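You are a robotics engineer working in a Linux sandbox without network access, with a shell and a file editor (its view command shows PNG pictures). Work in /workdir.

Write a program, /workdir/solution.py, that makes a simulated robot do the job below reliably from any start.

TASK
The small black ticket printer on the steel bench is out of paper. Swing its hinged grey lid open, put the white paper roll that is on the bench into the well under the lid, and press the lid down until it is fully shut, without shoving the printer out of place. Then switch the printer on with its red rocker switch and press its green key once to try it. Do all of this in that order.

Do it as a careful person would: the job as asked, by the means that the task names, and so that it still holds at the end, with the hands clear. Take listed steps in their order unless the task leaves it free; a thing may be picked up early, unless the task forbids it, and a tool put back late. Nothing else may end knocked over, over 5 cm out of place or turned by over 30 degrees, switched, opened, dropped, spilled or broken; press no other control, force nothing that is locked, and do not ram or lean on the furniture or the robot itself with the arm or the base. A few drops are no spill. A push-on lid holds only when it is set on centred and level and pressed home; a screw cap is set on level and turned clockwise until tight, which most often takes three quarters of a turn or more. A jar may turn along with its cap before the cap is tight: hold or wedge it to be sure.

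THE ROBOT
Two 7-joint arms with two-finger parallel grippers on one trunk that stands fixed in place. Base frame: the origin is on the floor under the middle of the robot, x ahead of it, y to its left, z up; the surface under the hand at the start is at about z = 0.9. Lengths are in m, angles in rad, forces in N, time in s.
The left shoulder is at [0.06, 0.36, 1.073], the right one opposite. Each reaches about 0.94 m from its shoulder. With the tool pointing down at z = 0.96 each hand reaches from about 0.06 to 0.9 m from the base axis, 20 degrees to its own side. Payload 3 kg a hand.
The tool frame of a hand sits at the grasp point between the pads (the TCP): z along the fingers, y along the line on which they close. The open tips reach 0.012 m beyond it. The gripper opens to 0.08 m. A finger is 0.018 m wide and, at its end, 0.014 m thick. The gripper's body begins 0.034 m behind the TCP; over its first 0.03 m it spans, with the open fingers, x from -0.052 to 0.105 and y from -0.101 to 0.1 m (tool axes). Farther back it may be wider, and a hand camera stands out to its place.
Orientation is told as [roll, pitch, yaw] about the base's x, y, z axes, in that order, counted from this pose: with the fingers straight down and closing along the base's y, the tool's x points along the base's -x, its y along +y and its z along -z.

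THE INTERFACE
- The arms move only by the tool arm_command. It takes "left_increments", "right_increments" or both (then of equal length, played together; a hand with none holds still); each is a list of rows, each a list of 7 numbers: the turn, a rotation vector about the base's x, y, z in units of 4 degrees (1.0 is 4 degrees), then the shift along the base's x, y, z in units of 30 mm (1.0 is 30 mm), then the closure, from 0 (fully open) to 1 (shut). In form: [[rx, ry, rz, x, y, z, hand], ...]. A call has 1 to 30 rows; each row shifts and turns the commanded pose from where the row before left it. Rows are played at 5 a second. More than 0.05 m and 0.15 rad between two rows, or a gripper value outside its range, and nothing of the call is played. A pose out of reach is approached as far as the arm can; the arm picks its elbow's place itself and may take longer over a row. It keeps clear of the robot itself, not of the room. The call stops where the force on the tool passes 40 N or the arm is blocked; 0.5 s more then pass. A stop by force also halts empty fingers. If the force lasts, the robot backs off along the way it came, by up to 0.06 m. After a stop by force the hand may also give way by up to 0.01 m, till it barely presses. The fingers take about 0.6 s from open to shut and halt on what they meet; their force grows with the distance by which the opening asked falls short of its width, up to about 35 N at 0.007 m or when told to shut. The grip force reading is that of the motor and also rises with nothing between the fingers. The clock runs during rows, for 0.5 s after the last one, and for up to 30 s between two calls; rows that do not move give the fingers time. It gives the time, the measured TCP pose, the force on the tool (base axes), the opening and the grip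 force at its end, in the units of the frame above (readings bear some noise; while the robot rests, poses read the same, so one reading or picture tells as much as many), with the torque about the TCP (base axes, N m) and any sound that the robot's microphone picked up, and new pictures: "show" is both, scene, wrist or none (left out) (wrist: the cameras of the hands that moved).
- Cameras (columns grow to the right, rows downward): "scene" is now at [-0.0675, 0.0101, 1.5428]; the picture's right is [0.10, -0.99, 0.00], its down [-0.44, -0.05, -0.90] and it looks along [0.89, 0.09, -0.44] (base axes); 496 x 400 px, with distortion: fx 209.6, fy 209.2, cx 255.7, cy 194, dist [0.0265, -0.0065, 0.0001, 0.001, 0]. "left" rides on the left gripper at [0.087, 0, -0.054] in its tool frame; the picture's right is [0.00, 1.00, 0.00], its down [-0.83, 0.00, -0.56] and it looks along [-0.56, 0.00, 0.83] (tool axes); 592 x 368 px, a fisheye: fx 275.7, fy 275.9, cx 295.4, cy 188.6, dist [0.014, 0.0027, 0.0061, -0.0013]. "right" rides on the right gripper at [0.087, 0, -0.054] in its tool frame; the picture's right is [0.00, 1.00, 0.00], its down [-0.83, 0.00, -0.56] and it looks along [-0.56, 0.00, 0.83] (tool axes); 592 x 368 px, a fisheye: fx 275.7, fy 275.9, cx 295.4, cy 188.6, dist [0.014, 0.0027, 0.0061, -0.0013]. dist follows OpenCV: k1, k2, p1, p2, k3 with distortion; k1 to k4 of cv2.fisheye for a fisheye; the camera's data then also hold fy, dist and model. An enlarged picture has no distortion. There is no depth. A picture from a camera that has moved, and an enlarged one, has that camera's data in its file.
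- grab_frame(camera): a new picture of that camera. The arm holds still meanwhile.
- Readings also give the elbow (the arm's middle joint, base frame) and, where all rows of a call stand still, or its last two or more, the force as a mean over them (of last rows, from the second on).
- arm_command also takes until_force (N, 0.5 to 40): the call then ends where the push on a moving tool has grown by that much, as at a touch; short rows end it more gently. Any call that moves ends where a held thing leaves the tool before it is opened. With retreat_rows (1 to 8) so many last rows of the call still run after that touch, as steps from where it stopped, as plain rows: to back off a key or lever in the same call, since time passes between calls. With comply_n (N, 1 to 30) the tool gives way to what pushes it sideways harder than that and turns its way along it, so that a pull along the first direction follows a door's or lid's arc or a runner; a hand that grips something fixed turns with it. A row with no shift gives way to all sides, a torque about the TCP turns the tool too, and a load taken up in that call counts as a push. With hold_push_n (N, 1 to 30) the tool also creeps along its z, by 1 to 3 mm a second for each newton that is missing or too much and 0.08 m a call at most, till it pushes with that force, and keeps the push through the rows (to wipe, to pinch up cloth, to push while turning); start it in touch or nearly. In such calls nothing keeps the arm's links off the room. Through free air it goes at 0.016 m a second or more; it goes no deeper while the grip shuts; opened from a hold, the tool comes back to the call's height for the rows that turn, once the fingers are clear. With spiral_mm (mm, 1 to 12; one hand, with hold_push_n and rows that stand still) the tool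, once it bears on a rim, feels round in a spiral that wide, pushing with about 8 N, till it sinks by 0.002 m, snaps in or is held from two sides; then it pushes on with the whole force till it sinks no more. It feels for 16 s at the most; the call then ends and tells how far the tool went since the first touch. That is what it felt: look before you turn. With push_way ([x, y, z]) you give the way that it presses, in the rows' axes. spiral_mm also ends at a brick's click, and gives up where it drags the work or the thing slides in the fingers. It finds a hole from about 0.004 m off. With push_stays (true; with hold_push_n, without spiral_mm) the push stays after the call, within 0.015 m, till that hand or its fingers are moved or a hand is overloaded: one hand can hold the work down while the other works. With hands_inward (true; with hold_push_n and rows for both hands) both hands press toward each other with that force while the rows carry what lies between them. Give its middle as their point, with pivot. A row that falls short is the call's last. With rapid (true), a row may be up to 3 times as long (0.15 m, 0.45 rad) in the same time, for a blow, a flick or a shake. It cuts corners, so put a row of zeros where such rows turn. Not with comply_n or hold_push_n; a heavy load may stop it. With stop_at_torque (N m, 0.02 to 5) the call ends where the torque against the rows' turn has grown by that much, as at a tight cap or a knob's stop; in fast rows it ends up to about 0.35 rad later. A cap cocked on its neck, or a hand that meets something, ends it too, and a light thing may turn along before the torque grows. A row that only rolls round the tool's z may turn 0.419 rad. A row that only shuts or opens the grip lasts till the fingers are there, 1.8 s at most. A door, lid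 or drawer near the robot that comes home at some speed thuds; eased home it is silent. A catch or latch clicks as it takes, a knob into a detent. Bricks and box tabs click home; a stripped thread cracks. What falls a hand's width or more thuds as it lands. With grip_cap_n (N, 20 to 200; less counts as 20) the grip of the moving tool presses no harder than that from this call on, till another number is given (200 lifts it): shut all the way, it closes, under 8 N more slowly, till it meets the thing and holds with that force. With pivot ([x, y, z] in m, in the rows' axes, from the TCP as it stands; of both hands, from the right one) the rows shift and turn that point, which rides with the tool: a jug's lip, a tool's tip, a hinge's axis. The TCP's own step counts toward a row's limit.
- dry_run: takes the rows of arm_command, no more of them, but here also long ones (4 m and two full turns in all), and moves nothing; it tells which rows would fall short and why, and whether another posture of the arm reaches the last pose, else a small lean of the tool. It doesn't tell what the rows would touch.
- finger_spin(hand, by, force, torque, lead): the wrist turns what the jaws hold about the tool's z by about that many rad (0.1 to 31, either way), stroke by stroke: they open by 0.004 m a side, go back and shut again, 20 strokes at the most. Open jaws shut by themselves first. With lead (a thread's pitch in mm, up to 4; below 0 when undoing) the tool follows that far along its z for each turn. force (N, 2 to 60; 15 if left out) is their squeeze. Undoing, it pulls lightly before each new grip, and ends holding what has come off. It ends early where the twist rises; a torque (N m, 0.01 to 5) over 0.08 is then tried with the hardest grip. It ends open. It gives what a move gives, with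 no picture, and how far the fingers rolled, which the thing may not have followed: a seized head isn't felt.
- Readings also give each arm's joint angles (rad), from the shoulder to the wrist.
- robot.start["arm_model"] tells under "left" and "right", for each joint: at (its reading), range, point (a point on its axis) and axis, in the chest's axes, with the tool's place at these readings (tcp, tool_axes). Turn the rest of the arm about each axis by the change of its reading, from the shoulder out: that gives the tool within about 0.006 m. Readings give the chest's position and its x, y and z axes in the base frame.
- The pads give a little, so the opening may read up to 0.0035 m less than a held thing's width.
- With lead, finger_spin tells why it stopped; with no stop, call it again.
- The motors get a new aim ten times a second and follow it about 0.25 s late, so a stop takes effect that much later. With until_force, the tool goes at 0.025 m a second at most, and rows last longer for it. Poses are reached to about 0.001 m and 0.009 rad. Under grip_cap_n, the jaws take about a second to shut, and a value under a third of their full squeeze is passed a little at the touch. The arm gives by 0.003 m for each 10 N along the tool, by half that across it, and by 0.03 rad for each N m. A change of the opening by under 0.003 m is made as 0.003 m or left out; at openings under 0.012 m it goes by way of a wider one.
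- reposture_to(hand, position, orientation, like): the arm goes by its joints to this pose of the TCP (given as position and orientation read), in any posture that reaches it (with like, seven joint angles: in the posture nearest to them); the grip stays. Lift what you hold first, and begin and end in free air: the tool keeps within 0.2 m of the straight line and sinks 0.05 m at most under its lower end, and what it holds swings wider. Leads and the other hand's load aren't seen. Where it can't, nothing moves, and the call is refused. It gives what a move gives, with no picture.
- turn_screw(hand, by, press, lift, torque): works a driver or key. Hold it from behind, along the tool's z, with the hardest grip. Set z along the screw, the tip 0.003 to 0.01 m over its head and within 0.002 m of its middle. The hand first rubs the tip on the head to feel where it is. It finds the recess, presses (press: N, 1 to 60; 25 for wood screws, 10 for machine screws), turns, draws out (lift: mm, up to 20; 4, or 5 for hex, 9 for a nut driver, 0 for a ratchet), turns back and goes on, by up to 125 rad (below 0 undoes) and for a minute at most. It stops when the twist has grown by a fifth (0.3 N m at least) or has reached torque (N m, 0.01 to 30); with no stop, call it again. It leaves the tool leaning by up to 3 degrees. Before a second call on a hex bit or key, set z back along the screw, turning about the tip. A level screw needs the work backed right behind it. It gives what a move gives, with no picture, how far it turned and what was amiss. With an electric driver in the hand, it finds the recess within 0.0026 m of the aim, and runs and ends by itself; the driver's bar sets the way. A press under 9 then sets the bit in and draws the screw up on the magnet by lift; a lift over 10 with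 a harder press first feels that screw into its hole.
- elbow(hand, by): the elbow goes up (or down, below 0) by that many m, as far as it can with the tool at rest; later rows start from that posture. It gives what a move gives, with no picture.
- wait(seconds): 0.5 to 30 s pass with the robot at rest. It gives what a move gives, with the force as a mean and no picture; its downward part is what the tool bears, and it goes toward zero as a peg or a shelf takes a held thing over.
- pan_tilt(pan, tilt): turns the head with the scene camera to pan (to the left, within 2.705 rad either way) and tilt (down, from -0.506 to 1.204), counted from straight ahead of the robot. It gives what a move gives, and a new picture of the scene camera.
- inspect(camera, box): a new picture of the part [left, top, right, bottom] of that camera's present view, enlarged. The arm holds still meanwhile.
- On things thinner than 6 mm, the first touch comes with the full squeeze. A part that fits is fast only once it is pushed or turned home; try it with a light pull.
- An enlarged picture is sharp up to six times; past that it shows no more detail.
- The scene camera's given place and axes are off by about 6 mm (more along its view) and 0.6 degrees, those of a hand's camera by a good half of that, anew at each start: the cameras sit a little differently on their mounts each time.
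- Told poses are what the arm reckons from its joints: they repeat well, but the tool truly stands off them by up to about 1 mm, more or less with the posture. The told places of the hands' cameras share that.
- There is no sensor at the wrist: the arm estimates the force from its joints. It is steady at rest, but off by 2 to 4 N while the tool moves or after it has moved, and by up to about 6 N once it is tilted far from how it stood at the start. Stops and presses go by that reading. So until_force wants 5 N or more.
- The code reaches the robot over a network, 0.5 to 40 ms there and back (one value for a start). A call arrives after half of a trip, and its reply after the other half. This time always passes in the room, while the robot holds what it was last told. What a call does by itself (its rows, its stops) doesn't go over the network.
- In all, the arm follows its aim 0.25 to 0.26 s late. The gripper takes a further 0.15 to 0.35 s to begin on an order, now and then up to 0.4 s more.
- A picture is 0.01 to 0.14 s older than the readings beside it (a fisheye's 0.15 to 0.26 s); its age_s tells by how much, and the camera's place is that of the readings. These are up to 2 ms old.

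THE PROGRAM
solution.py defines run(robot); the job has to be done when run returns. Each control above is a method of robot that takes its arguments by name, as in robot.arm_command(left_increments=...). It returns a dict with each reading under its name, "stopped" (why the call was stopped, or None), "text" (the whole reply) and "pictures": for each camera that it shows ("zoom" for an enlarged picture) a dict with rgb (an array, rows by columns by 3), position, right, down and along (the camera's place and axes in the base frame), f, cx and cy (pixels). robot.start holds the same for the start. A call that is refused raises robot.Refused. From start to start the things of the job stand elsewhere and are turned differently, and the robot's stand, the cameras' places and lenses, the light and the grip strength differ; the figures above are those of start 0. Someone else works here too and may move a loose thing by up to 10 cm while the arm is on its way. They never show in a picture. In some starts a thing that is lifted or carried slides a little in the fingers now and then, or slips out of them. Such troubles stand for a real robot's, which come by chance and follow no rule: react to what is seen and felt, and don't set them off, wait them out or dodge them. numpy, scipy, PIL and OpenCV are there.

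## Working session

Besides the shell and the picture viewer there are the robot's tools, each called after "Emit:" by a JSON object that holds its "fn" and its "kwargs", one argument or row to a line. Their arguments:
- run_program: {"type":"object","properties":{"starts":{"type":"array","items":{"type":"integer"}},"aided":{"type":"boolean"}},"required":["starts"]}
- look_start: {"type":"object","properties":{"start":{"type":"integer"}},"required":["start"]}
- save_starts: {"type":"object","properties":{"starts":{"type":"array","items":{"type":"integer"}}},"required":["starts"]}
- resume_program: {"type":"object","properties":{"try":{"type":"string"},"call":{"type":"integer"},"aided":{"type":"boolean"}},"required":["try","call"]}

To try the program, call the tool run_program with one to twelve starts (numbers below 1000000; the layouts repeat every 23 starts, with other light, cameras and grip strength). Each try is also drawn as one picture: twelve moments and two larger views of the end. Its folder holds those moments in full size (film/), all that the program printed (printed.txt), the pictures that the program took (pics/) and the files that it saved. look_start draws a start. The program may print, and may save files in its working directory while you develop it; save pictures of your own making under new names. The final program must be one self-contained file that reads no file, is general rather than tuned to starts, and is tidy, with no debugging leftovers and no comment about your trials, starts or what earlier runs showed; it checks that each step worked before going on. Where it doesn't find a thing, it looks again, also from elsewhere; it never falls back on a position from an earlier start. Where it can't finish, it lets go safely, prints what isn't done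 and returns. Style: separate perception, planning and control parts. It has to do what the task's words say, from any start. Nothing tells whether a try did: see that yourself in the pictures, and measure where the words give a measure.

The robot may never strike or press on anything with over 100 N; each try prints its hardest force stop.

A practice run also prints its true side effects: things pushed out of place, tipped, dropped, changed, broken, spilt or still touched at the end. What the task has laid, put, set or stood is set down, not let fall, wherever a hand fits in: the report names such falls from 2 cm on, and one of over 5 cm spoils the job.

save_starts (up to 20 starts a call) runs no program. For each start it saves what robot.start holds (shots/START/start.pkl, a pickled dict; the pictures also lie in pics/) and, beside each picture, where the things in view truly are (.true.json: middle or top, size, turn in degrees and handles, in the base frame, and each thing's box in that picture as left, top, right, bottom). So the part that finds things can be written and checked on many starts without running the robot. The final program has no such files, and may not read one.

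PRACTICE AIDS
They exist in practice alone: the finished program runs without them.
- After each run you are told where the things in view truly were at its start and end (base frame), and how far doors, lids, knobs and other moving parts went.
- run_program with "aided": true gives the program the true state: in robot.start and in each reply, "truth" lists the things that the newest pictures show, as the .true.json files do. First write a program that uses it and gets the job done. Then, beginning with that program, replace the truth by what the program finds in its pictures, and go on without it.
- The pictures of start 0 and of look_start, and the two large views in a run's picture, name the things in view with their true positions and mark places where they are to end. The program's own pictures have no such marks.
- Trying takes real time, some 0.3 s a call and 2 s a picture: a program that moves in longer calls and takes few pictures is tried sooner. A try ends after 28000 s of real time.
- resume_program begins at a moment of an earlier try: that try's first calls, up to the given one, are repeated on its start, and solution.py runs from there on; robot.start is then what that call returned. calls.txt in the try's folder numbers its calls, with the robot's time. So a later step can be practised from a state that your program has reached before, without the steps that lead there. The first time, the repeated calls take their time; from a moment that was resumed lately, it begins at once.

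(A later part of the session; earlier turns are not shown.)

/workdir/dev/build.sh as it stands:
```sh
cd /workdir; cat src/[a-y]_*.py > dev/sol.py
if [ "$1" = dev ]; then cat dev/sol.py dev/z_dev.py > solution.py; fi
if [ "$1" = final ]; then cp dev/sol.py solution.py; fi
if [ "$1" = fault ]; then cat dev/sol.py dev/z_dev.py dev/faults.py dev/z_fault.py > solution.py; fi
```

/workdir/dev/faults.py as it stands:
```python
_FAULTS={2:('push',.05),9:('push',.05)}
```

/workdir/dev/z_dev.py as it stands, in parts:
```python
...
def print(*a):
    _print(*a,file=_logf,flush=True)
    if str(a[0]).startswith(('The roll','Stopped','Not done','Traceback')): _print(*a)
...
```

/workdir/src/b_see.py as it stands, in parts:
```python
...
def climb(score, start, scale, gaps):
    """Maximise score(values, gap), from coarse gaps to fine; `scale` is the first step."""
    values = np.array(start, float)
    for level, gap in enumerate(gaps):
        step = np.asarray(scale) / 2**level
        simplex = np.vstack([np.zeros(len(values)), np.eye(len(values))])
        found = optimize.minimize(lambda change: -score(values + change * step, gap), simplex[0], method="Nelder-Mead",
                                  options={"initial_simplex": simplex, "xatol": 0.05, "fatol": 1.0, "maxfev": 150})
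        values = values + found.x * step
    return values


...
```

```bash
cd /workdir && sed -n 420,930p solution.py
```

```text
    inside = copy.copy(view)
    inside.clear = view.clear * view.cover(printer.at(corners + [WELL_FLOOR[0], 0.0, HINGE[2]]))
    steps = np.linspace(-0.025, 0.025, 11)
    places = printer.at(WELL_FLOOR + lattice(steps, steps, (0,)))[:, :2]
    x, y, floor = printer.at(WELL_FLOOR)
    return find_roll([inside], places, Roll(x, y, printer.yaw + 90 * DEG, True, floor), least=0.55)


def bench_places(printer, bench):
    """The places (x, y) at which the roll may be."""
    places = lattice(np.arange(0.25, bench.back - 0.008, 0.007), np.arange(bench.right, bench.left, 0.007), (BENCH_Z,))
    beside = (np.abs(printer.local(places)[:, :2]) > PRINTER_BODY.max(0)[:2] + 0.015).any(1)
    return places[beside, :2]


def lettering_shows(view, corners):
    """True if a patch bears light and dark marks, as the lit display and a ticket do."""
    patch = view.rgb[view.cover(corners) & (view.clear > 0)]
    return len(patch) > 0 and np.ptp(np.percentile(patch[:, 1], (7, 90))) > 60


def relative_colours(view, points):
    """The picture's colours over the usual colour of the surface on which some points lie."""
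    pixels = view.project(points)
    pixels = pixels[sample(view.clear, pixels, 0) > 0]
    smooth = cv2.GaussianBlur(view.rgb, (0, 0), 1.0) + 6
    if not len(pixels):
        return smooth
    return smooth / [np.median(sample(smooth[..., colour], pixels)) for colour in range(3)]


def clear_of(things, narrowest):
    """What is left beside some things in a picture, without gaps under so many pixels wide."""
    disc = cv2.getStructuringElement(cv2.MORPH_ELLIPSE, (narrowest, narrowest))
    return cv2.morphologyEx(things.astype(np.uint8), cv2.MORPH_CLOSE, disc) == 0


def bare_bench(view):
    """The mask of the pixels that have the bench's colour, or are darker."""
    ratio = relative_colours(view, lattice(np.arange(0.35, 0.9, 0.02), np.arange(-0.3, 0.3, 0.02), (BENCH_Z,)))
    return clear_of((ratio.mean(-1) > 1.55) | (ratio[..., 0] / ratio[..., 2] > 1.3), 11)


def bare_wall(view, back):
    """The mask of the pixels that have the wall's tint."""
    ratio = relative_colours(view, lattice((back,), np.arange(-0.4, 0.6, 0.02), BENCH_Z + np.arange(0.03, 0.25, 0.02)))
    return clear_of(np.abs(np.log(ratio[..., 2] / ratio[..., :2].mean(-1))) > 0.055, 21)


CELL = 0.01
GRID = (np.arange(0.3, 1.15, CELL), np.arange(-0.7, 0.7, CELL), BENCH_Z + np.arange(0.005, 0.3, CELL))
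CLUTTER_HEIGHT = 0.15
OVERHANG = 0.08
FIXTURE_DEPTH, FIXTURE_HEIGHT = 0.065, 0.24


@dataclass(frozen=True)
class Bench:
    """The bench's edges, and for each cell of GRID the distance from what stands or hangs there."""

    back: float
    right: float
    left: float
    clutter: np.ndarray


def bench_edges(views, masks, printer):
    """The x of the bench's back edge and the y of its two ends."""
    xs, ys, _ = GRID
    pixels = [view.project(lattice(xs, ys, (BENCH_Z,))) for view in views]
    seen = np.array([sample(view.clear, at, 0) for view, at in zip(views, pixels)])
    bare = seen * np.array([sample(mask, at, 0) for mask, at in zip(masks, pixels)])
    bare = (bare.sum(0) > np.maximum(0.6 * seen.sum(0), 1)).reshape(len(xs), len(ys))
    regions, _ = ndimage.label(ndimage.binary_opening(bare, np.ones((3, 3))))
    bare = regions == 1 + np.argmax(np.bincount(regions.ravel())[1:])
    along = ys[bare.sum(0) * CELL > 0.12]
    return max(xs[bare.sum(1) * CELL > 0.15][-1], printer.x + 0.1) + CELL, along[0], along[-1]


def signed_distance(taken):
    """For each cell, how far it lies outside those that are taken; negative inside."""
    if not taken.any():
        return np.ones(taken.shape)
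    inside, outside = ndimage.distance_transform_edt(taken), ndimage.distance_transform_edt(~taken)
    return CELL * np.where(taken, 0.5 - inside, outside - 0.5)


def map_bench(views, printer, roll=None):
    """Carve away the space through which a view shows bare bench or bare wall. What stays is
    clutter on the bench and fixtures on the wall."""
    benches = [bare_bench(view) for view in views]
    back, right, left = bench_edges(views, benches, printer)
    x, y, z = np.meshgrid(*GRID, indexing="ij")
    at_wall = x > back - FIXTURE_DEPTH
    region = (x < back) & (y > right + 0.02) & (z < BENCH_Z + np.where(at_wall, FIXTURE_HEIGHT, CLUTTER_HEIGHT))
    points = np.stack([x, y, z], -1)[region]
    tests, free = np.zeros(len(points)), np.zeros(len(points), bool)
    known = [printer.at(PRINTER_BODY), printer.on_lid(LID, printer.lid)] + ([roll.rims()] if roll else [])
    for view, bench in zip(views, benches):
        rays = points - view.position
        ends = view.position + rays * (BENCH_Z - view.position[2]) / np.minimum(rays[:, 2:], -1e-3)
        pixels = view.project(points)
        near_wall = ends[:, 0] > back - 0.04
        tested = (sample(view.clear, pixels, 0) > 0) & np.where(near_wall, at_wall[region], ends[:, 1] > right + 0.015)
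        shows_bench = sample(bench, pixels, 0) & (ends[:, 0] < back + 0.02)
        shows_wall = sample(bare_wall(view, back), pixels, 0) & near_wall
        shows_known = sample(np.any([view.cover(body, grow=5) for body in known], 0), pixels, 0)
        tests += tested
        free |= tested & (shows_bench | shows_wall | shows_known)
    taken = np.zeros_like(region)
    taken[region] = (tests >= 2) & ~free
    footprints = ndimage.binary_opening((taken & ~at_wall)[..., :3].any(-1), np.ones((3, 3)))
    standing = (ndimage.distance_transform_edt(~footprints) * CELL < OVERHANG)[..., None] & footprints.any()
    taken = np.where(at_wall, ndimage.binary_opening(taken & at_wall, np.ones((4, 4, 4))), taken & standing)
    return Bench(back, right, left, signed_distance(taken))


# ======================================================================================
# Planning
# ======================================================================================

SIDE = {"left": 1, "right": -1}
UPPER_ARM, FOREARM, FOREARM_SKEW = 0.3266, 0.3928, 12.1 * DEG
WRIST_LENGTH, WRIST_OFFSET = 0.207, 0.088
EASY_STRETCH, DRAG_STRETCH, FULL_STRETCH = 0.69, 0.708, 0.715
STAND_OFF = 0.05
END_GRIP_OFFSET, END_GRIP_PITCH = 0.02, -8 * DEG
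SHIFT_LENGTH = 0.1
WORST_GRASP = 12.0
PRESS_OPENING = 0.024
TAB_PITCH = -28 * DEG
LID_STAYS_UP = 80 * DEG

PALM = lattice((-0.026, 0.026), (-0.101, 0.101), (-0.095, -0.035))
GRIPPER_BODY = np.vstack([
    lattice((-0.024, 0.024), np.linspace(-0.1, 0.1, 11), (-0.036,)),
    lattice((-0.03, 0.03), np.linspace(-0.1, 0.1, 7), (-0.06, -0.085)),
    lattice((-0.052,), (-0.02, 0.02), (-0.036, -0.07)),
    lattice((0.07, 0.101), (-0.022, 0.022), (-0.047, -0.09)),
])
# Spheres: (z in the tool frame, radius), and (back from the wrist, toward the side plate, radius).
NECK_SPHERES = np.array([[-0.13, 0.05], [-0.19, 0.048], [-0.24, 0.048]])
FOREARM_SPHERES = np.array([[0.0, 0.0, 0.052], [0.0, 0.07, 0.052], [0.07, 0.085, 0.04], [0.13, 0.075, 0.04],
                            [0.18, 0.04, 0.048], [0.23, 0.0, 0.056], [0.3, 0.0, 0.056]])


def other_hand(hand):
    return "left" if hand == "right" else "right"


def shoulder(hand):
    return np.array([0.06, 0.36 * SIDE[hand], 1.073])


def home(hand):
    return make_pose([0.45, 0.34 * SIDE[hand], 1.28])


def across(vectors, axes):
    """The direction of the part of each vector that is square to its axis."""
    return unit(vectors - (vectors * axes).sum(-1, keepdims=True) * axes)


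def shifted(poses, shift=(0.0, 0.0, 0.0), back=0.0):
    """Poses moved by a shift and drawn back along the fingers."""
    points = poses[..., :3] + shift - back * tool_axes(poses)[..., 2]
    return np.concatenate([points, poses[..., 3:]], -1)


def holding_at(point, offset, pitch, yaw, lean=0.0):
    """The pose that brings a point of the tool frame to a point of the base frame."""
    pose = make_pose(point, pitch, yaw, lean)
    return shifted(pose, -tool_axes(pose) @ offset)


def stretch(hand, poses):
    """The least distance from shoulder to wrist at which the arm takes these poses."""
    fingers = tool_axes(poses)[..., 2]
    line = poses[..., :3] - WRIST_LENGTH * fingers - shoulder(hand)
    along = (line * fingers).sum(-1)
    return np.hypot(along, np.linalg.norm(line - along[..., None] * fingers, axis=-1) - WRIST_OFFSET)


def in_reach(hand, pose_at, tilt, limit=EASY_STRETCH, last=-55 * DEG):
    """Tilt the fingers farther forward till pose_at(tilt) is in reach."""
    while tilt > last and stretch(hand, pose_at(tilt)) > limit:
        tilt -= DEG
    return pose_at(tilt)


def arm_shape(hand, poses):
    """With the elbow up: the middles of the forearm's spheres, and the wrist's roll, bend and twist."""
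    axes = tool_axes(poses)
    fingers = axes[..., 2]
    flange = poses[..., :3] - WRIST_LENGTH * fingers
    forearm = unit(flange - shoulder(hand) - 0.2 * UP)
    for _ in range(3):
        outward = across(forearm, fingers)
        wrist = flange - WRIST_OFFSET * outward
        line = wrist - shoulder(hand)
        length = np.linalg.norm(line, axis=-1, keepdims=True)
        along = (UPPER_ARM**2 - FOREARM**2 + length**2) / (2 * length)
        raised = across(UP, unit(line))
        bone = unit(line - along * unit(line) - np.sqrt(np.maximum(UPPER_ARM**2 - along**2, 1e-6)) * raised)
        inside = across(-raised, bone)
        forearm = np.cos(FOREARM_SKEW) * bone + np.sin(FOREARM_SKEW) * inside
    plate = SIDE[hand] * unit(np.cross(fingers, forearm))
    spheres = wrist[:, None] - FOREARM_SPHERES[:, :1] * forearm[:, None] + FOREARM_SPHERES[:, 1:2] * plate[:, None]
    roll = np.arccos(np.clip((across(fingers, forearm) * across(inside, forearm)).sum(-1), -1, 1))
    bend = np.arccos(np.clip((fingers * forearm).sum(-1), -1, 1))
    twist = np.arctan2((outward * axes[..., 1]).sum(-1), (outward * -axes[..., 0]).sum(-1))
    turned = poses[..., YAW] - bearing(line)
    return spheres, roll, bend, turned + wrap(-twist - turned)


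def box_distance(points, corners):
    beyond = np.maximum(corners.min(0) - points, points - corners.max(0))
    return np.linalg.norm(np.maximum(beyond, 0), axis=-1) + np.minimum(beyond.max(-1), 0)


def shortfall(value, wanted, span=None):
    """0 down to the wanted value, then rising; 1 at a span below it."""
    return np.maximum((wanted - value) / (span or wanted), 0) ** 2


def excess(value, allowed, span):
    """0 up to the allowed value, then rising; 1 at a span above it."""
    return shortfall(-value, -allowed, span)


@dataclass(frozen=True)
class Room:
    """What the arms have to keep clear of. Risks are 0 when well clear and 1 at a touch."""

    bench: Bench
    printer: Printer
    loose_roll: Roll = None

    def printer_distance(self, points):
        local = self.printer.local(points)
        from_floor = local - WELL_FLOOR
        well = np.maximum(np.abs(from_floor[..., :2]).max(-1) - WELL_HALF_WIDTH, -from_floor[..., 2])
        body = np.maximum(box_distance(local, PRINTER_BODY), -well)
        keys = box_distance(local, np.vstack([KEY, ROCKER])) - 0.003
        lid = box_distance((local - HINGE) @ about_y(self.printer.lid), np.vstack([LID, TAB]) * [1, 1, 0.7])
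        return np.minimum.reduce([body, keys, lid])

    def gaps(self, points, radii):
        """For each row of spheres, the least gap to each obstacle, with the gap that is wanted."""
        cells = (points - [axis[0] for axis in GRID]) / CELL
        clutter = ndimage.map_coordinates(self.bench.clutter, np.moveaxis(cells, -1, 0), order=1, cval=1.0)
        gaps = [(clutter, 0.03), (self.printer_distance(points), 0.016),
                (self.bench.back + 0.005 - points[..., 0], 0.02), (points[..., 2] - BENCH_Z, 0.012)]
        if self.loose_roll:
            gaps.append((np.linalg.norm(points - self.loose_roll.centre, axis=-1) - 0.04, 0.02))
        return [((gap - radii).min(-1), wanted) for gap, wanted in gaps]

    def crowding(self, points, radius):
        return sum(shortfall(*gap) for gap in self.gaps(points, radius))

    def collision_risk(self, hand, poses, opening=JAWS_OPEN, load=None):
        """`load` is the middle of a held roll, in the tool frame."""
        axes = tool_axes(poses)
        fingers = [on_finger(np.vstack([FINGERTIP, FINGER_ROOT]), opening, side) for side in (-1, 1)]
        held = np.zeros((0, 3)) if load is None else [load]
        tool = np.vstack([GRIPPER_BODY, *fingers, held, np.outer(NECK_SPHERES[:, 0], UP)])
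        points = np.hstack([poses[:, None, :3] + tool @ axes.transpose(0, 2, 1), arm_shape(hand, poses)[0]])
        radii = np.concatenate([[0.038] * len(held), NECK_SPHERES[:, 1], FOREARM_SPHERES[:, 2]])
        gaps = self.gaps(points, np.pad(radii, (points.shape[1] - len(radii), 0)))
        corners = np.vstack([self.printer.at(PRINTER_BODY), self.printer.on_lid(LID, self.printer.lid)])
        poking = box_distance((corners - poses[:, None, :3]) @ axes, PALM).min(-1)
        gaps[1] = np.minimum(gaps[1][0], poking), gaps[1][1]
        return sum(shortfall(*gap) for gap in gaps)

    def risk(self, hand, poses, opening=JAWS_OPEN, load=None):
        return self.collision_risk(hand, poses, opening, load) + awkwardness(hand, poses)


def awkwardness(hand, poses):
    """0 for an easy arm, 1 at about the limit of its reach or of a joint."""
    _, roll, bend, twist = arm_shape(hand, poses)
    reach = stretch(hand, poses)
    return (0.08 * excess(reach, 0.66, 0.05) + excess(reach, 0.703, 0.014) + shortfall(reach, 0.3, 0.05)
            + shortfall(bend, 25 * DEG, 20 * DEG) + excess(bend, 160 * DEG, 30 * DEG)
            + excess(roll, 100 * DEG, 40 * DEG) + excess(np.abs(twist * SIDE[hand] + 45 * DEG), 145 * DEG, 15 * DEG))


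def sample_path(poses, step, turn_step):
    """Poses along straight legs between the given ones, without the first."""
    legs = []
    for start, end in zip(poses, poses[1:]):
        change = end - start
        count = np.ceil(max(np.linalg.norm(change[:3]) / step, np.linalg.norm(change[3:]) / turn_step, 1e-6))
        legs.append(start + np.outer(np.arange(1, count + 1) / count, change))
    return np.vstack(legs)


def plan_transit(room, hand, start, goal, opening=JAWS_OPEN, load=None):
    """The poses to pass through: straight, or over points that are raised and drawn in.
    A load is kept low where that is possible."""
    def via(pose, height, inward):
        toward = unit((shoulder(hand) - pose[:3]) * [1, 1, 0])
        return shifted(pose, inward * toward + UP * max(BENCH_Z + height - pose[2], 0))

    def cost(route):
        poses = sample_path([start, *route], 0.02, 0.1)
        height = 0.0 if load is None else 0.2 * (poses[:, 2] - BENCH_Z).sum()
        return room.risk(hand, poses, opening, load).sum() + 0.01 * len(poses) + height

    routes = [[goal]]
    for height, first, second in itertools.product((0.075, 0.11, 0.16, 0.22, 0.3), (0.0, 0.1), (0.0, 0.1)):
        out, back = via(start, height, first), via(goal, height, second)
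        routes += [[out, goal], [back, goal], [out, back, goal],
                   [out, np.concatenate([out[:3], back[3:]]), back, goal],
                   [out, np.concatenate([back[:3], out[3:]]), back, goal]]
    return min(routes, key=cost)


@dataclass(frozen=True)
class Grasp:
    """A way to get hold of the roll. `use` says what it is good for: "load" it into the well,
    "lay" it down ready for that, "shift" it to a better place, or "drag" it there with one
    fingertip on its top. `offset` is the roll's middle in the tool frame."""

    hand: str
    pose: np.ndarray
    offset: np.ndarray
    width: float
    opening: float
    use: str

    @property
    def outlook(self):
        """The pose from which the hand's camera sees the roll well."""
        return shifted(self.pose, UP * (0.07 if self.pose[PITCH] < -20 * DEG else 0.03), STAND_OFF + 0.01)


def drag_tip(side):
    return np.array([0.0, -side * JAWS_OPEN / 2, FINGERTIP[:, 2].max()])


def dragging(hand, point, side):
    """The pose with the longest reach: one open finger beyond the other, its tip on a point,
    and the hand's camera to the right (side 1) or to the left (side -1)."""
    def leaning(tilt):
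        return holding_at(point, drag_tip(side), 0.0, bearing(point - shoulder(hand)) + side * 90 * DEG, side * tilt)

    return in_reach(hand, leaning, -10 * DEG, DRAG_STRETCH, last=-34 * DEG)


def grasp_kinds(roll, hand, main_hand):
    """Kinds of grasp: (cost, use, the roll's width between the pads, poses to choose from)."""
    def poses(pitch, yaws, rise, short):
        """With the TCP over the roll's middle by `rise`, and `short` of it."""
        yaws = wrap(yaws + SIDE[hand] * 60 * DEG) - SIDE[hand] * 60 * DEG
        points = roll.centre + rise * UP + short * np.sign(pitch) * level(yaws)
        return np.array([make_pose(point, pitch, yaw) for point, yaw in zip(points, yaws)])

    diameter = 2 * ROLL_RADIUS
    if roll.floor == BENCH_Z:
        inward = level(bearing(shoulder(hand) - roll.centre))
        for short in (0.0, 0.006, 0.012):
            both = np.array([dragging(hand, roll.top + short * inward, side) for side in (-1, 1)])
            yield 1.2 + roll.lying + 25 * short, "drag", diameter, both
    if not roll.lying:
        yaws = np.arange(0, 360, 5) * DEG
        slants = ((-41, 0.015, 0.0), (-41, 0.022, 0.3), (-47, 0.022, 0.3), (57, 0.018, 0.4))
        for (pitch, rise, cost), short in itertools.product(slants, (0.003, 0.008)):
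            yield cost + 30 * short, "lay", diameter, poses(pitch * DEG, yaws, rise, short)
        for pitch, short in itertools.product(np.array([-8, -18, -26, -33, 20, 35, 48]) * DEG, (0.0, 0.008)):
            yield 1.0 + 20 * short, "shift", diameter, poses(pitch, yaws, 0.024, short)
        return
    ends = roll.heading + np.array([90, 270]) * DEG
    for pitch in np.array([-8, -20, -32, -42, 10, 25, 40, 52]) * DEG:
        use, cost = ("load", 0.0) if hand == main_hand else ("lay", 1.2)
        tilt = abs(pitch - END_GRIP_PITCH) / 2
        rise, short = END_GRIP_OFFSET * np.cos(pitch), END_GRIP_OFFSET * abs(np.sin(pitch))
        yield cost + tilt, use, ROLL_LENGTH, poses(pitch, ends, rise, short)
        for short in (0.0, 0.012):
            yield 1.4 + tilt + 20 * short, "lay", diameter, poses(pitch, ends + 90 * DEG, 0.007, short)


def likeness(poses, other):
    """1 for poses that are the same as another, falling to 0 for those that are not like it."""
    change = (poses - other) / np.repeat([0.03, 12 * DEG], 3)
    return np.exp(-(change**2).sum(-1))


def plan_grasp(room, roll, main_hand, hands=SIDE, failed=()):
    """The best grasp of the roll that is not too like one that has failed, or None."""
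    kinds = [(*kind, hand) for hand in hands for kind in grasp_kinds(roll, hand, main_hand)]
    least, best = WORST_GRASP, None
    for cost, use, width, poses, hand in sorted(kinds, key=lambda kind: kind[0]):
        poses = poses[stretch(hand, poses) <= FULL_STRETCH]
        if cost > least or not len(poses):
            continue
        cost += 0.1 * np.abs(poses[:, YAW]) + 0.3 * (hand != main_hand)
        cost += sum(1.5 * likeness(poses, grasp.pose) for grasp in failed if grasp.hand == hand)
        for opening in (JAWS_OPEN,) if use == "drag" else (JAWS_OPEN, width + 0.012):
            risk = room.risk(hand, poses, opening) + 0.5 * room.risk(hand, shifted(poses, back=STAND_OFF), opening)
            costs = cost + 3 * risk + 0.15 * (opening < JAWS_OPEN)
            if costs.min() < least:
                least, pose = costs.min(), poses[np.argmin(costs)]
                best = Grasp(hand, pose, (roll.centre - pose[:3]) @ tool_axes(pose), width, opening, use)
    return best


def plan_shift(room, grasp, roll):
    """The poses that take the roll, as it is, a little nearer to the open part of the bench,
    and the roll as it is then."""
    def moved(shift):
        if grasp.use != "drag":
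            return shifted(grasp.pose, shift)
        side = -np.sign(grasp.pose[LEAN])
        return dragging(grasp.hand, on_tool(grasp.pose, drag_tip(side)) + shift, side)

    if roll.floor == BENCH_Z:
        shifts = SHIFT_LENGTH * level(np.arange(0, 360, 15) * DEG)[:, None] * np.linspace(0.25, 1, 4)[:, None]
    else:
        shifts = (ready_places(room) - [roll.x, roll.y, roll.floor])[:, None]
    paths = np.array([[moved(shift) for shift in way] for way in shifts])
    centres = roll.centre + shifts
    cost = room.risk(grasp.hand, paths.reshape(-1, 6), grasp.opening).reshape(len(paths), -1).mean(1)
    cost += room.crowding(centres, ROLL_RADIUS) + np.linalg.norm(centres[:, -1] - open_place(room.printer), axis=1)
    best = np.argmin(cost)
    return paths[best], Roll(*centres[best, -1, :2], roll.heading, roll.lying)


def open_place(printer):
    return printer.at([-0.2, 0.12, 0.0])


def ready_places(room):
    ys = np.arange(max(room.bench.right + 0.15, -0.3), min(room.bench.left - 0.15, 0.3), 0.02)
    return lattice(np.arange(0.42, 0.66, 0.02), ys, (BENCH_Z,))


def plan_lay(room, grasp, roll, main_hand):
    """Where and how to lay the roll down with its axis along the printer's hinge."""
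    pitch, yaw = grasp.pose[PITCH], room.printer.yaw
    if not roll.lying:
        pitch -= np.sign(pitch) * 90 * DEG
    if grasp.width == ROLL_LENGTH:
        pitch = END_GRIP_PITCH
    else:
        yaw += SIDE[grasp.hand] * np.sign(pitch) * 90 * DEG
    centres = ready_places(room) + ROLL_RADIUS * UP
    poses = np.array([holding_at(centre, grasp.offset, pitch, yaw) for centre in centres])
    retakes = shifted(np.array([facing(room.printer, at, END_GRIP_PITCH) for at in centres]), back=END_GRIP_OFFSET)
    cost = room.risk(grasp.hand, poses) + room.risk(main_hand, retakes)
    cost += room.crowding(centres[:, None] + 0.05 * UP, 0.06)
    cost += 0.3 * np.linalg.norm(centres - open_place(room.printer), axis=1)
    cost += 0.1 * np.linalg.norm(centres - roll.centre, axis=1)
    best = np.argmin(cost)
    return poses[best, None], Roll(*centres[best, :2], room.printer.yaw + 90 * DEG, True)


def facing(printer, point, pitch):
    """The pose at a point with the jaws along the printer's hinge."""
    return make_pose(point, pitch, printer.yaw)


def main_hand_for(printer):
    return min(SIDE, key=lambda hand: stretch(hand, facing(printer, printer.at(HINGE), 0.0)))


def printer_outlook(hand, printer):
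    return in_reach(hand, lambda pitch: facing(printer, printer.at([-0.012, 0.0, 0.235]), pitch), -10 * DEG)


def display_outlook(printer):
    return facing(printer, printer.at([-0.1, 0.0, 0.14]), -15 * DEG)


def plan_load(hand, printer, offset):
    """Poses that bring the roll in from the side, clear of the keys: beside the well, over it,
    and just above its floor."""
    def holding(place):
        middle = printer.at(WELL_FLOOR + UP * ROLL_RADIUS + place)
        return in_reach(hand, lambda pitch: holding_at(middle, offset, pitch, printer.yaw), END_GRIP_PITCH)

    return [holding([-0.04, 0.125 * -SIDE[hand], 0.08]), holding(0.08 * UP), holding(0.018 * UP)]


def plan_swing(hand, printer, first, last):
    """Poses that hold the lid's tab by its sides from one angle to another. The hand tilts with
    the lid as far as its reach allows; from there on the tab turns between the pads."""
    def pinch(angle, pitch):
        turned = angle - (pitch - TAB_PITCH)
        point = printer.on_lid([-0.119 - 0.0046 * turned, 0.0, 0.015], angle)
        return shifted(facing(printer, point, pitch), back=0.005)

    upright = in_reach(hand, lambda pitch: pinch(LID_STAYS_UP, pitch), -12 * DEG)[PITCH]
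    angles = np.linspace(first, last, int(abs(last - first) / (2.5 * DEG)) + 2)
    return [pinch(angle, min(TAB_PITCH + angle, upright)) for angle in angles]


def plan_push_back(printer):
    """Poses in which the shut fingers push the raised lid's underside until it is fully open."""
    angles = np.linspace(LID_STAYS_UP - 17 * DEG, LID_FULLY_OPEN - 4 * DEG, 9)
    return [facing(printer, printer.on_lid([-0.1, 0.0, -0.012], angle), -35 * DEG) for angle in angles]


def plan_draw_forward(hand, printer):
    """Poses in which the fingers, astride the tab, reach over the open lid's edge and draw it
    forward to where the tab can be pinched."""
    def hook(radius, angle):
        point = printer.on_lid([-radius, 0.0, 0.022], angle)
        steepest = -45 * DEG + (LID_FULLY_OPEN - angle) / 2
        return in_reach(hand, lambda pitch: facing(printer, point, pitch), steepest, last=-65 * DEG)
```

```bash
cd /workdir && sed -n 930,1409p solution.py
```

```text
    draw = [hook(0.124, angle) for angle in np.linspace(LID_FULLY_OPEN, LID_STAYS_UP - 4 * DEG, 5)]
    return [hook(0.155, LID_STAYS_UP - 10 * DEG), hook(0.145, LID_FULLY_OPEN), *draw]


def plan_press(hand, printer, point, pitch):
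    """The pose that puts a fingertip on a point of the printer, with the other finger outside it.
    On the printer's middle line both fingers press."""
    tip = np.array([0.0, -np.sign(point[1]) * (PRESS_OPENING / 2 + 0.007), FINGERTIP[:, 2].max()])
    return in_reach(hand, lambda pitch: holding_at(printer.at(point), tip, pitch, printer.yaw), pitch)


# ======================================================================================
# Control
# ======================================================================================

QUICK, SLOW, CREEP, EASE = 0.04, 0.015, 0.005, 0.0013  # the length of a row
ROW_SHIFT, ROW_TURN, CALL_ROWS = 0.03, 4 * DEG, 30


class Trouble(Exception):
    """A step of the job can't be done."""


class Arms:
    """Moves the hands through poses, works their jaws and takes pictures."""

    def __init__(self, robot):
        self.robot = robot
        self.reading = robot.start
        self.pose = {hand: np.zeros(6) for hand in SIDE}
        self.opening = {hand: self.width(hand) for hand in SIDE}
        self.mount = {}
        for hand in SIDE:
            self.resync(hand)
            self.mount[hand] = calibrate_mount(robot.start["pictures"][hand], self.measured(hand), self.width(hand))

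    def measured(self, hand):
        return np.array([*self.reading[f"{hand}_position"], *self.reading[f"{hand}_orientation"]])

    def width(self, hand):
        return self.reading[f"{hand}_gripper_width"]

    def holds(self, hand, width):
        return -0.009 < self.width(hand) - width < 0.005

    def heard_click(self):
        return "click" in self.reading["text"]

    def resync(self, hand):
        """Take the pose where the hand is as the one that further rows start from."""
        pose, yaw = self.measured(hand), self.pose[hand][YAW]
        pose[YAW] = yaw + wrap(pose[YAW] - yaw)
        self.pose[hand] = pose

    def increments(self, hand, poses):
        path = np.vstack([self.pose[hand], poses])
        axes = tool_axes(path)
        turns = Rotation.from_matrix(axes[1:] @ axes[:-1].transpose(0, 2, 1)).as_rotvec()
        shifts = np.diff(path[:, :3], axis=0)
        closure = np.full(len(poses), np.clip(1 - self.opening[hand] / JAWS_OPEN, 0, 1))
        return {f"{hand}_increments": np.column_stack([turns / ROW_TURN, shifts / ROW_SHIFT, closure]).tolist()}

    def can_follow(self, hand, poses):
        path = sample_path([self.pose[hand], *poses], 0.04, 0.14)
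        path = path[np.linspace(0, len(path) - 1, min(len(path), CALL_ROWS)).round().astype(int)]
        return "every row is in reach" in self.robot.dry_run(**self.increments(hand, path))["text"]

    def move(self, hand, *poses, step=QUICK, touch=None):
        """Go through some poses. False if a touch, a lost load or the arm's reach ended it early."""
        path = sample_path([self.pose[hand], *poses, poses[-1]], step, min(6 * step, 0.13))
        guard = {} if touch is None else {"until_force": touch}
        for part in np.array_split(path, -(-len(path) // CALL_ROWS)):
            self.reading = self.robot.arm_command(**self.increments(hand, part), **guard)
            self.pose[hand] = part[-1]
            if self.reading["stopped"] or "out of reach" in self.reading["text"]:
                self.resync(hand)
                return False
        return True

    def correct_drift(self, hand):
        if np.linalg.norm(self.measured(hand)[:3] - self.pose[hand][:3]) > 0.002:
            self.resync(hand)

    def reposture(self, hand, pose):
        """Go to a pose by the joints, to the posture that is most like the one at the start."""
        self.reading = self.robot.reposture_to(hand=hand, position=pose[:3].tolist(), orientation=pose[3:].tolist(),
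                                               like=list(self.robot.start[f"{hand}_joint angles"]))
        self.pose[hand] = pose
        self.resync(hand)

    def wait(self, seconds):
        self.reading = self.robot.wait(seconds=seconds)

    def grip(self, hand, opening, force=200):
        if abs(opening - self.opening[hand]) > 0.001:
            self.opening[hand] = opening
            self.reading = self.robot.arm_command(**self.increments(hand, self.pose[hand][None]), grip_cap_n=force)

    def view(self, camera, picture):
        if camera not in SIDE:
            return View(picture)
        view = View(picture, self.mount[camera])
        view.ignore_fingers(self.measured(camera), self.width(camera))
        return view

    def look(self, camera):
        return self.view(camera, self.robot.grab_frame(camera=camera)["pictures"][camera])

    def first_views(self):
        return {camera: self.view(camera, picture) for camera, picture in self.robot.start["pictures"].items()}


# ======================================================================================
# The job
# ======================================================================================

TRIES = 3
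ROLL_TRIES = 12
TOUCH = 7
TAB_GRIP = 20
DRAG_PRESS = 0.002
LID_OPEN, LID_SHUT = 86 * DEG, 7 * DEG
ON_LID, ON_ROCKER, ON_KEY = np.array([[0.008, 0.0, 0.0825], [-0.055, 0.035, 0.078], [-0.063, -0.03, 0.0785]])
SURVEY_POSES = (("right", make_pose([0.55, -0.1, 1.24], 10 * DEG)),
                ("left", make_pose([0.6, 0.12, 1.25])),
                ("right", make_pose([0.72, -0.15, 1.22], -10 * DEG, 20 * DEG)),
                ("left", make_pose([0.5, 0.25, 1.25], 30 * DEG, -20 * DEG)))


class Job:
    """The steps of the job. Each checks its own result and raises Trouble if it can't be had."""

    def __init__(self, robot):
        self.arms = Arms(robot)
        self.printer = self.roll = self.bench = self.hand = None
        self.carrier = None
        self.failed_grasps = []

    # Getting about

    def room(self, with_roll=True):
        loose = self.roll if with_roll and self.roll and self.roll.floor == BENCH_Z else None
        return Room(self.bench, self.printer, loose)

    def is_low(self, hand):
        return self.arms.pose[hand][2] < BENCH_Z + 0.3

    def travel(self, hand, goal, load=None):
        """Take a hand to a pose, round whatever is in the way. False if it lost its load."""
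        arms = self.arms
        other = other_hand(hand)
        if self.is_low(other):
            self.travel(other, home(other))
        for _ in range(2):
            route = [goal]
            if self.bench:
                route = plan_transit(self.room(load is None), hand, arms.pose[hand], goal, arms.width(hand), load)
            if arms.can_follow(hand, route) and arms.move(hand, *route):
                arms.correct_drift(hand)
                return True
            if load is not None and arms.width(hand) < ROLL_RADIUS:
                return False
            rise = max(BENCH_Z + 0.2 - arms.pose[hand][2], 0)
            arms.move(hand, shifted(arms.pose[hand], rise * UP, back=0.04), step=SLOW)
            arms.reposture(hand, np.array([*home(hand)[:3], *goal[3:]]))
        raise Trouble(f"the {hand} hand can't get to where it is needed")

    # Finding things

    def outlooks(self):
        """Fresh views of the bench, from where the cameras are and then from other places."""
        yield [self.arms.look(camera) for camera in ("scene", *SIDE)]
        for hand, pose in SURVEY_POSES:
            self.arms.grip(hand, JAWS_OPEN)
            self.travel(hand, pose)
            views = [self.arms.look(hand)]
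            self.travel(hand, home(hand))
            yield views + [self.arms.look("scene")]

    def search_printer(self):
        for views in self.outlooks():
            if printer := find_printer(views):
                return printer
        raise Trouble("the printer is not to be seen")

    def inspect_printer(self):
        """Look at the printer from close by, and bring its place and its lid's angle up to date."""
        for _ in range(TRIES):
            self.arms.grip(self.hand, JAWS_OPEN)
            self.travel(self.hand, printer_outlook(self.hand, self.printer))
            view = self.arms.look(self.hand)
            expected, self.printer = self.printer, find_printer([view]) or self.search_printer()
            if np.hypot(self.printer.x - expected.x, self.printer.y - expected.y) < 0.015:
                return view
        raise Trouble("the printer's place is not clear")

    def search_roll(self):
        if self.printer.lid > LID_OPEN and (roll := find_roll_in_well(self.inspect_printer(), self.printer)):
            return roll
        places, seen = bench_places(self.printer, self.bench), []
        for views in self.outlooks():
            seen += views
            if roll := find_roll(views, places, least=0.95):
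                return roll
        if roll := find_roll(seen, places):
            return roll
        raise Trouble("the roll is not to be seen")

    def look_at_roll(self, hand):
        """Bring the roll's place up to date. True if it is where it was thought to be."""
        expected, view = self.roll, self.arms.look(hand)
        if expected.floor > BENCH_Z:
            self.roll = find_roll_in_well(view, self.printer)
        else:
            places = bench_places(self.printer, self.bench)
            self.roll = find_roll([view], places[np.linalg.norm(places - expected.centre[:2], axis=1) < 0.13], expected)
        if not self.roll or self.roll.lying != expected.lying:
            return False
        return np.linalg.norm(self.roll.centre - expected.centre) < 0.015

    def survey(self):
        views = self.arms.first_views()
        self.printer = find_printer(list(views.values())) or self.search_printer()
        self.hand = main_hand_for(self.printer)
        other = other_hand(self.hand)
        self.travel(other, home(other))
        views = [views["left"], views["right"], self.arms.look(other), self.arms.look("scene")]
        self.bench = map_bench(views, self.printer)
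        self.roll = find_roll(views, bench_places(self.printer, self.bench), least=0.9) or self.search_roll()
        self.bench = map_bench(views, self.printer, self.roll)

    # Handling the roll

    def choose_grasp(self, hands=SIDE):
        self.roll = self.roll or self.search_roll()
        return plan_grasp(self.room(False), self.roll, self.hand, hands, self.failed_grasps)

    def best_grasp(self):
        grasp = self.choose_grasp()
        if not grasp:
            self.roll = None
            grasp = self.choose_grasp()
        if not grasp:
            raise Trouble("the roll is out of reach")
        return grasp

    def take_roll(self, grasp):
        """Close in on the roll, looking again on the way. Gives the grasp that holds it, or None."""
        arms, hand = self.arms, grasp.hand
        arms.grip(hand, JAWS_OPEN)
        self.travel(hand, grasp.outlook)
        if not self.look_at_roll(hand):
            return None
        grasp = self.choose_grasp([hand])
        if not grasp or grasp.use == "load" and self.printer.lid < LID_OPEN:
            return None
        arms.grip(hand, grasp.opening)
        self.travel(hand, shifted(grasp.pose, back=STAND_OFF))
        if outline_shows(arms.look(hand), self.roll):
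            if self.press_on_roll(grasp) if grasp.use == "drag" else self.pinch_roll(grasp):
                return replace(grasp, pose=arms.pose[hand])
            self.let_go(hand, grasp.opening)
        self.failed_grasps.append(grasp)
        return None

    def pinch_roll(self, grasp):
        arms, hand = self.arms, grasp.hand
        arms.move(hand, grasp.pose, step=CREEP, touch=TOUCH)
        if np.linalg.norm(arms.pose[hand][:3] - grasp.pose[:3]) > 0.008:
            return False
        arms.grip(hand, 0.0)
        self.carrier = hand
        return arms.holds(hand, grasp.width)

    def press_on_roll(self, grasp):
        arms, hand = self.arms, grasp.hand
        arms.move(hand, shifted(grasp.pose, 0.006 * UP), step=CREEP, touch=TOUCH)
        arms.move(hand, shifted(arms.pose[hand], -0.012 * UP), step=CREEP * 0.4, touch=TOUCH - 1)
        if np.linalg.norm(arms.pose[hand][:3] - grasp.pose[:3]) > 0.005:
            return False
        arms.move(hand, shifted(arms.pose[hand], -DRAG_PRESS * UP), step=CREEP)
        return True

    def let_go(self, hand, opening=JAWS_OPEN):
        self.arms.grip(hand, opening)
        self.carrier = None
        self.arms.move(hand, shifted(self.arms.pose[hand], UP * 0.025, STAND_OFF), step=SLOW)

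    def carry(self, grasp, *poses):
        """Lift the roll and take it through some poses. False if it slipped out or was held up."""
        arms, hand = self.arms, grasp.hand
        lift = 0.03 if self.roll.floor == BENCH_Z else 0.085
        return (arms.move(hand, shifted(grasp.pose, UP * lift), step=SLOW) and self.travel(hand, poses[0], grasp.offset)
                and (len(poses) == 1 or arms.move(hand, *poses[1:], step=SLOW)))

    def still_holds(self, grasp):
        if not self.arms.holds(grasp.hand, grasp.width):
            print("The roll slipped out of the fingers.")
            return False
        return True

    def set_down(self, hand):
        """Lower what is held till it bears on something."""
        pose = self.arms.pose[hand]
        self.arms.move(hand, shifted(pose, UP * (BENCH_Z + 0.018 - pose[2])), step=CREEP * 0.8, touch=TOUCH - 1)

    def move_roll(self, grasp):
        """Put the roll in a better place on the bench."""
        arms, hand, room = self.arms, grasp.hand, self.room(False)
        if grasp.use == "lay":
            path, placed = plan_lay(room, grasp, self.roll, self.hand)
        else:
            path, placed = plan_shift(room, grasp, self.roll)
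        if grasp.use == "drag":
            arms.move(hand, *path, step=CREEP, touch=TOUCH + 5)
        elif grasp.use == "shift" and self.roll.floor == BENCH_Z:
            arms.move(hand, *shifted(np.vstack([grasp.pose, path]), 0.006 * UP), step=SLOW)
        else:
            self.carry(grasp, shifted(path[-1], 0.022 * UP))
        if grasp.use != "drag" and self.still_holds(grasp):
            self.set_down(hand)
        x, y, _ = on_tool(arms.pose[hand], grasp.offset)
        self.roll = replace(placed, x=x, y=y)
        self.let_go(hand)
        self.look_at_roll(hand)

    def put_in_well(self, grasp):
        """Set the roll down on the well's floor. If its way is barred, it goes back on the bench."""
        arms, hand = self.arms, grasp.hand
        arrived = self.carry(grasp, *plan_load(hand, self.printer, grasp.offset))
        if self.still_holds(grasp):
            if not arrived:
                return self.move_roll(replace(grasp, pose=arms.pose[hand], use="lay"))
            self.set_down(hand)
        self.let_go(hand, grasp.width + 0.006)
        self.roll = None

    def roll_is_seated(self):
        askew = abs(wrap(self.roll.heading - self.printer.yaw - 90 * DEG, np.pi))
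        return self.roll.floor > BENCH_Z and self.roll.lying and askew < 20 * DEG

    def ready_roll(self):
        """Get the roll to lie where the main hand can take it by its ends."""
        for _ in range(ROLL_TRIES):
            grasp = self.best_grasp()
            if grasp.use == "load":
                return
            if grasp := self.take_roll(grasp):
                self.move_roll(grasp)
        raise Trouble("the roll can't be laid ready")

    def load_roll(self):
        for _ in range(ROLL_TRIES):
            self.roll = self.roll or self.search_roll()
            if self.roll_is_seated():
                return
            if grasp := self.take_roll(self.best_grasp()):
                (self.put_in_well if grasp.use == "load" else self.move_roll)(grasp)
        raise Trouble("the roll can't be got into the well")

    # Working the printer

    def swing_lid(self, swing):
        """Pinch the tab at the first pose, lead it through the others and let go."""
        arms, hand = self.arms, self.hand
        if arms.move(hand, swing[0], step=CREEP, touch=TOUCH + 2):
            arms.grip(hand, 0.0, TAB_GRIP)
            if arms.holds(hand, TAB_WIDTH):
                arms.move(hand, *swing[1:], step=SLOW)
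        arms.grip(hand, TAB_WIDTH + 0.022)
        arms.move(hand, shifted(arms.pose[hand], 0.01 * UP, back=0.03), step=SLOW)

    def open_lid(self):
        arms, hand = self.arms, self.hand
        self.inspect_printer()
        for _ in range(TRIES):
            if self.printer.lid < 60 * DEG:
                swing = plan_swing(hand, self.printer, 0.0, LID_STAYS_UP)
                arms.grip(hand, TAB_WIDTH + 0.022)
                self.travel(hand, shifted(swing[0], back=0.035))
                self.swing_lid(swing)
                self.printer = replace(self.printer, lid=LID_STAYS_UP)
            push = plan_push_back(self.printer)
            self.travel(hand, shifted(push[0], back=0.03))
            arms.grip(hand, 0.0)
            arms.move(hand, *push, step=CREEP, touch=TOUCH + 2)
            arms.move(hand, shifted(arms.pose[hand], back=0.04), step=SLOW)
            self.inspect_printer()
            if self.printer.lid > LID_OPEN:
                return
        raise Trouble("the lid doesn't open")

    def press(self, point, pitch, depth, force):
        """Press on a point of the printer. Gives how far over it the fingers ended, and whether it clicked."""
        arms, hand = self.arms, self.hand
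        pose = plan_press(hand, self.printer, point, pitch)
        arms.grip(hand, PRESS_OPENING)
        self.travel(hand, shifted(pose, 0.02 * UP))
        if arms.move(hand, shifted(pose, 0.005 * UP), step=CREEP, touch=force):
            arms.move(hand, shifted(pose, -depth * UP), step=EASE, touch=force)
        result = on_tool(arms.measured(hand), FINGERTIP)[:, 2].min() - BENCH_Z - point[2], arms.heard_click()
        arms.move(hand, shifted(pose, 0.025 * UP), step=SLOW)
        return result

    def shut_lid(self):
        arms, hand = self.arms, self.hand
        for attempt in range(TRIES):
            if self.printer.lid > 45 * DEG:
                above, *draw = plan_draw_forward(hand, self.printer)
                arms.grip(hand, TAB_WIDTH + 0.024)
                self.travel(hand, above)
                arms.move(hand, *draw, step=CREEP * 2)
                self.swing_lid(plan_swing(hand, self.printer, LID_STAYS_UP, 2 * DEG))
                self.inspect_printer()
            if self.printer.lid < 45 * DEG:
                height, _ = self.press(ON_LID, -15 * DEG, 0.005, 14 + 6 * attempt)
                self.inspect_printer()
                if height < 0.003 and self.printer.lid < LID_SHUT:
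                    return
        raise Trouble("the lid doesn't shut")

    def shows_letters(self, patch):
        """Look at the printer's front. True if there is writing on a patch of it."""
        self.travel(self.hand, display_outlook(self.printer))
        self.arms.wait(1.0)
        return lettering_shows(self.arms.look(self.hand), self.printer.at(patch))

    def switch_on(self):
        for attempt in range(TRIES):
            self.press(ON_ROCKER, 10 * DEG, 0.002 + 0.002 * attempt, 9 + 3 * attempt)
            if self.shows_letters(DISPLAY):
                return
            self.inspect_printer()
        raise Trouble("the display stays dark")

    def print_ticket(self):
        for attempt in range(TRIES):
            _, clicked = self.press(ON_KEY, 0.0, 0.008 + 0.002 * attempt, 15 + 3 * attempt)
            if self.shows_letters(TICKET):
                return
            if clicked:
                raise Trouble("the key was pressed, but no ticket came out")
            self.inspect_printer()
        raise Trouble("the key doesn't go down")

    def withdraw(self):
        """Put down or let go of what is held, and take the hands away."""
        for hand in SIDE:
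            if hand == self.carrier:
                self.set_down(hand)
            if self.is_low(hand):
                self.let_go(hand)
                self.travel(hand, home(hand))


def run(robot):
    job = Job(robot)
    steps = [
        ("find the things", job.survey),
        ("lay the roll ready", job.ready_roll),
        ("open the lid", job.open_lid),
        ("put the roll into the well", job.load_roll),
        ("shut the lid", job.shut_lid),
        ("switch the printer on", job.switch_on),
        ("print a ticket", job.print_ticket),
    ]
    try:
        while steps:
            _, step = steps[0]
            step()
            steps.pop(0)
        print("The roll is loaded, the lid is shut, the printer is on, and it has printed a ticket.")
    except (Trouble, robot.Refused) as trouble:
        print(f"Stopped: {trouble}. Not done: {', '.join(name for name, _ in steps)}.")
    finally:
        try:
            job.withdraw()
        except (Trouble, robot.Refused) as trouble:
            print(f"Not done: take the hands away ({trouble}).")
```

```bash
cd /workdir && python - <<'E'
import re
p='src/b_see.py'
s=open(p).read()
s=s.replace("for level, gap in enumerate(gaps):\n        step = np.asarray(scale) / 2**level","for stage, gap in enumerate(gaps):\n        step = np.asarray(scale) / 2**stage")
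open(p,'w').write(s)
E
bash dev/build.sh final && python -c "import solution; print('ok')" && grep -n "stage" solution.py; grep -nE "open\(|truth|imwrite|pickle|\.save" solution.py; tail -5 solution.py
python - <<'E'
for L in (7,19,8,15,22,10,12,20,0,1,2,3,4,5,6,9,11,13,14,16,17,18,21):
    base=23*(900+L*37)
    print(L, base+L, end=' | ')
E
md5sum solution.py
```

```text
ok
257:    for stage, gap in enumerate(gaps):
258:        step = np.asarray(scale) / 2**stage
    finally:
        try:
            job.withdraw()
        except (Trouble, robot.Refused) as trouble:
            print(f"Not done: take the hands away ({trouble}).")
7 26664 | 19 36888 | 8 27516 | 15 33480 | 22 39444 | 10 29220 | 12 30924 | 20 37740 | 0 20700 | 1 21552 | 2 22404 | 3 23256 | 4 24108 | 5 24960 | 6 25812 | 9 28368 | 11 30072 | 13 31776 | 14 32628 | 16 34332 | 17 35184 | 18 36036 | 21 38592 | 315192d7b47b12486dee90aec0969280  solution.py
```

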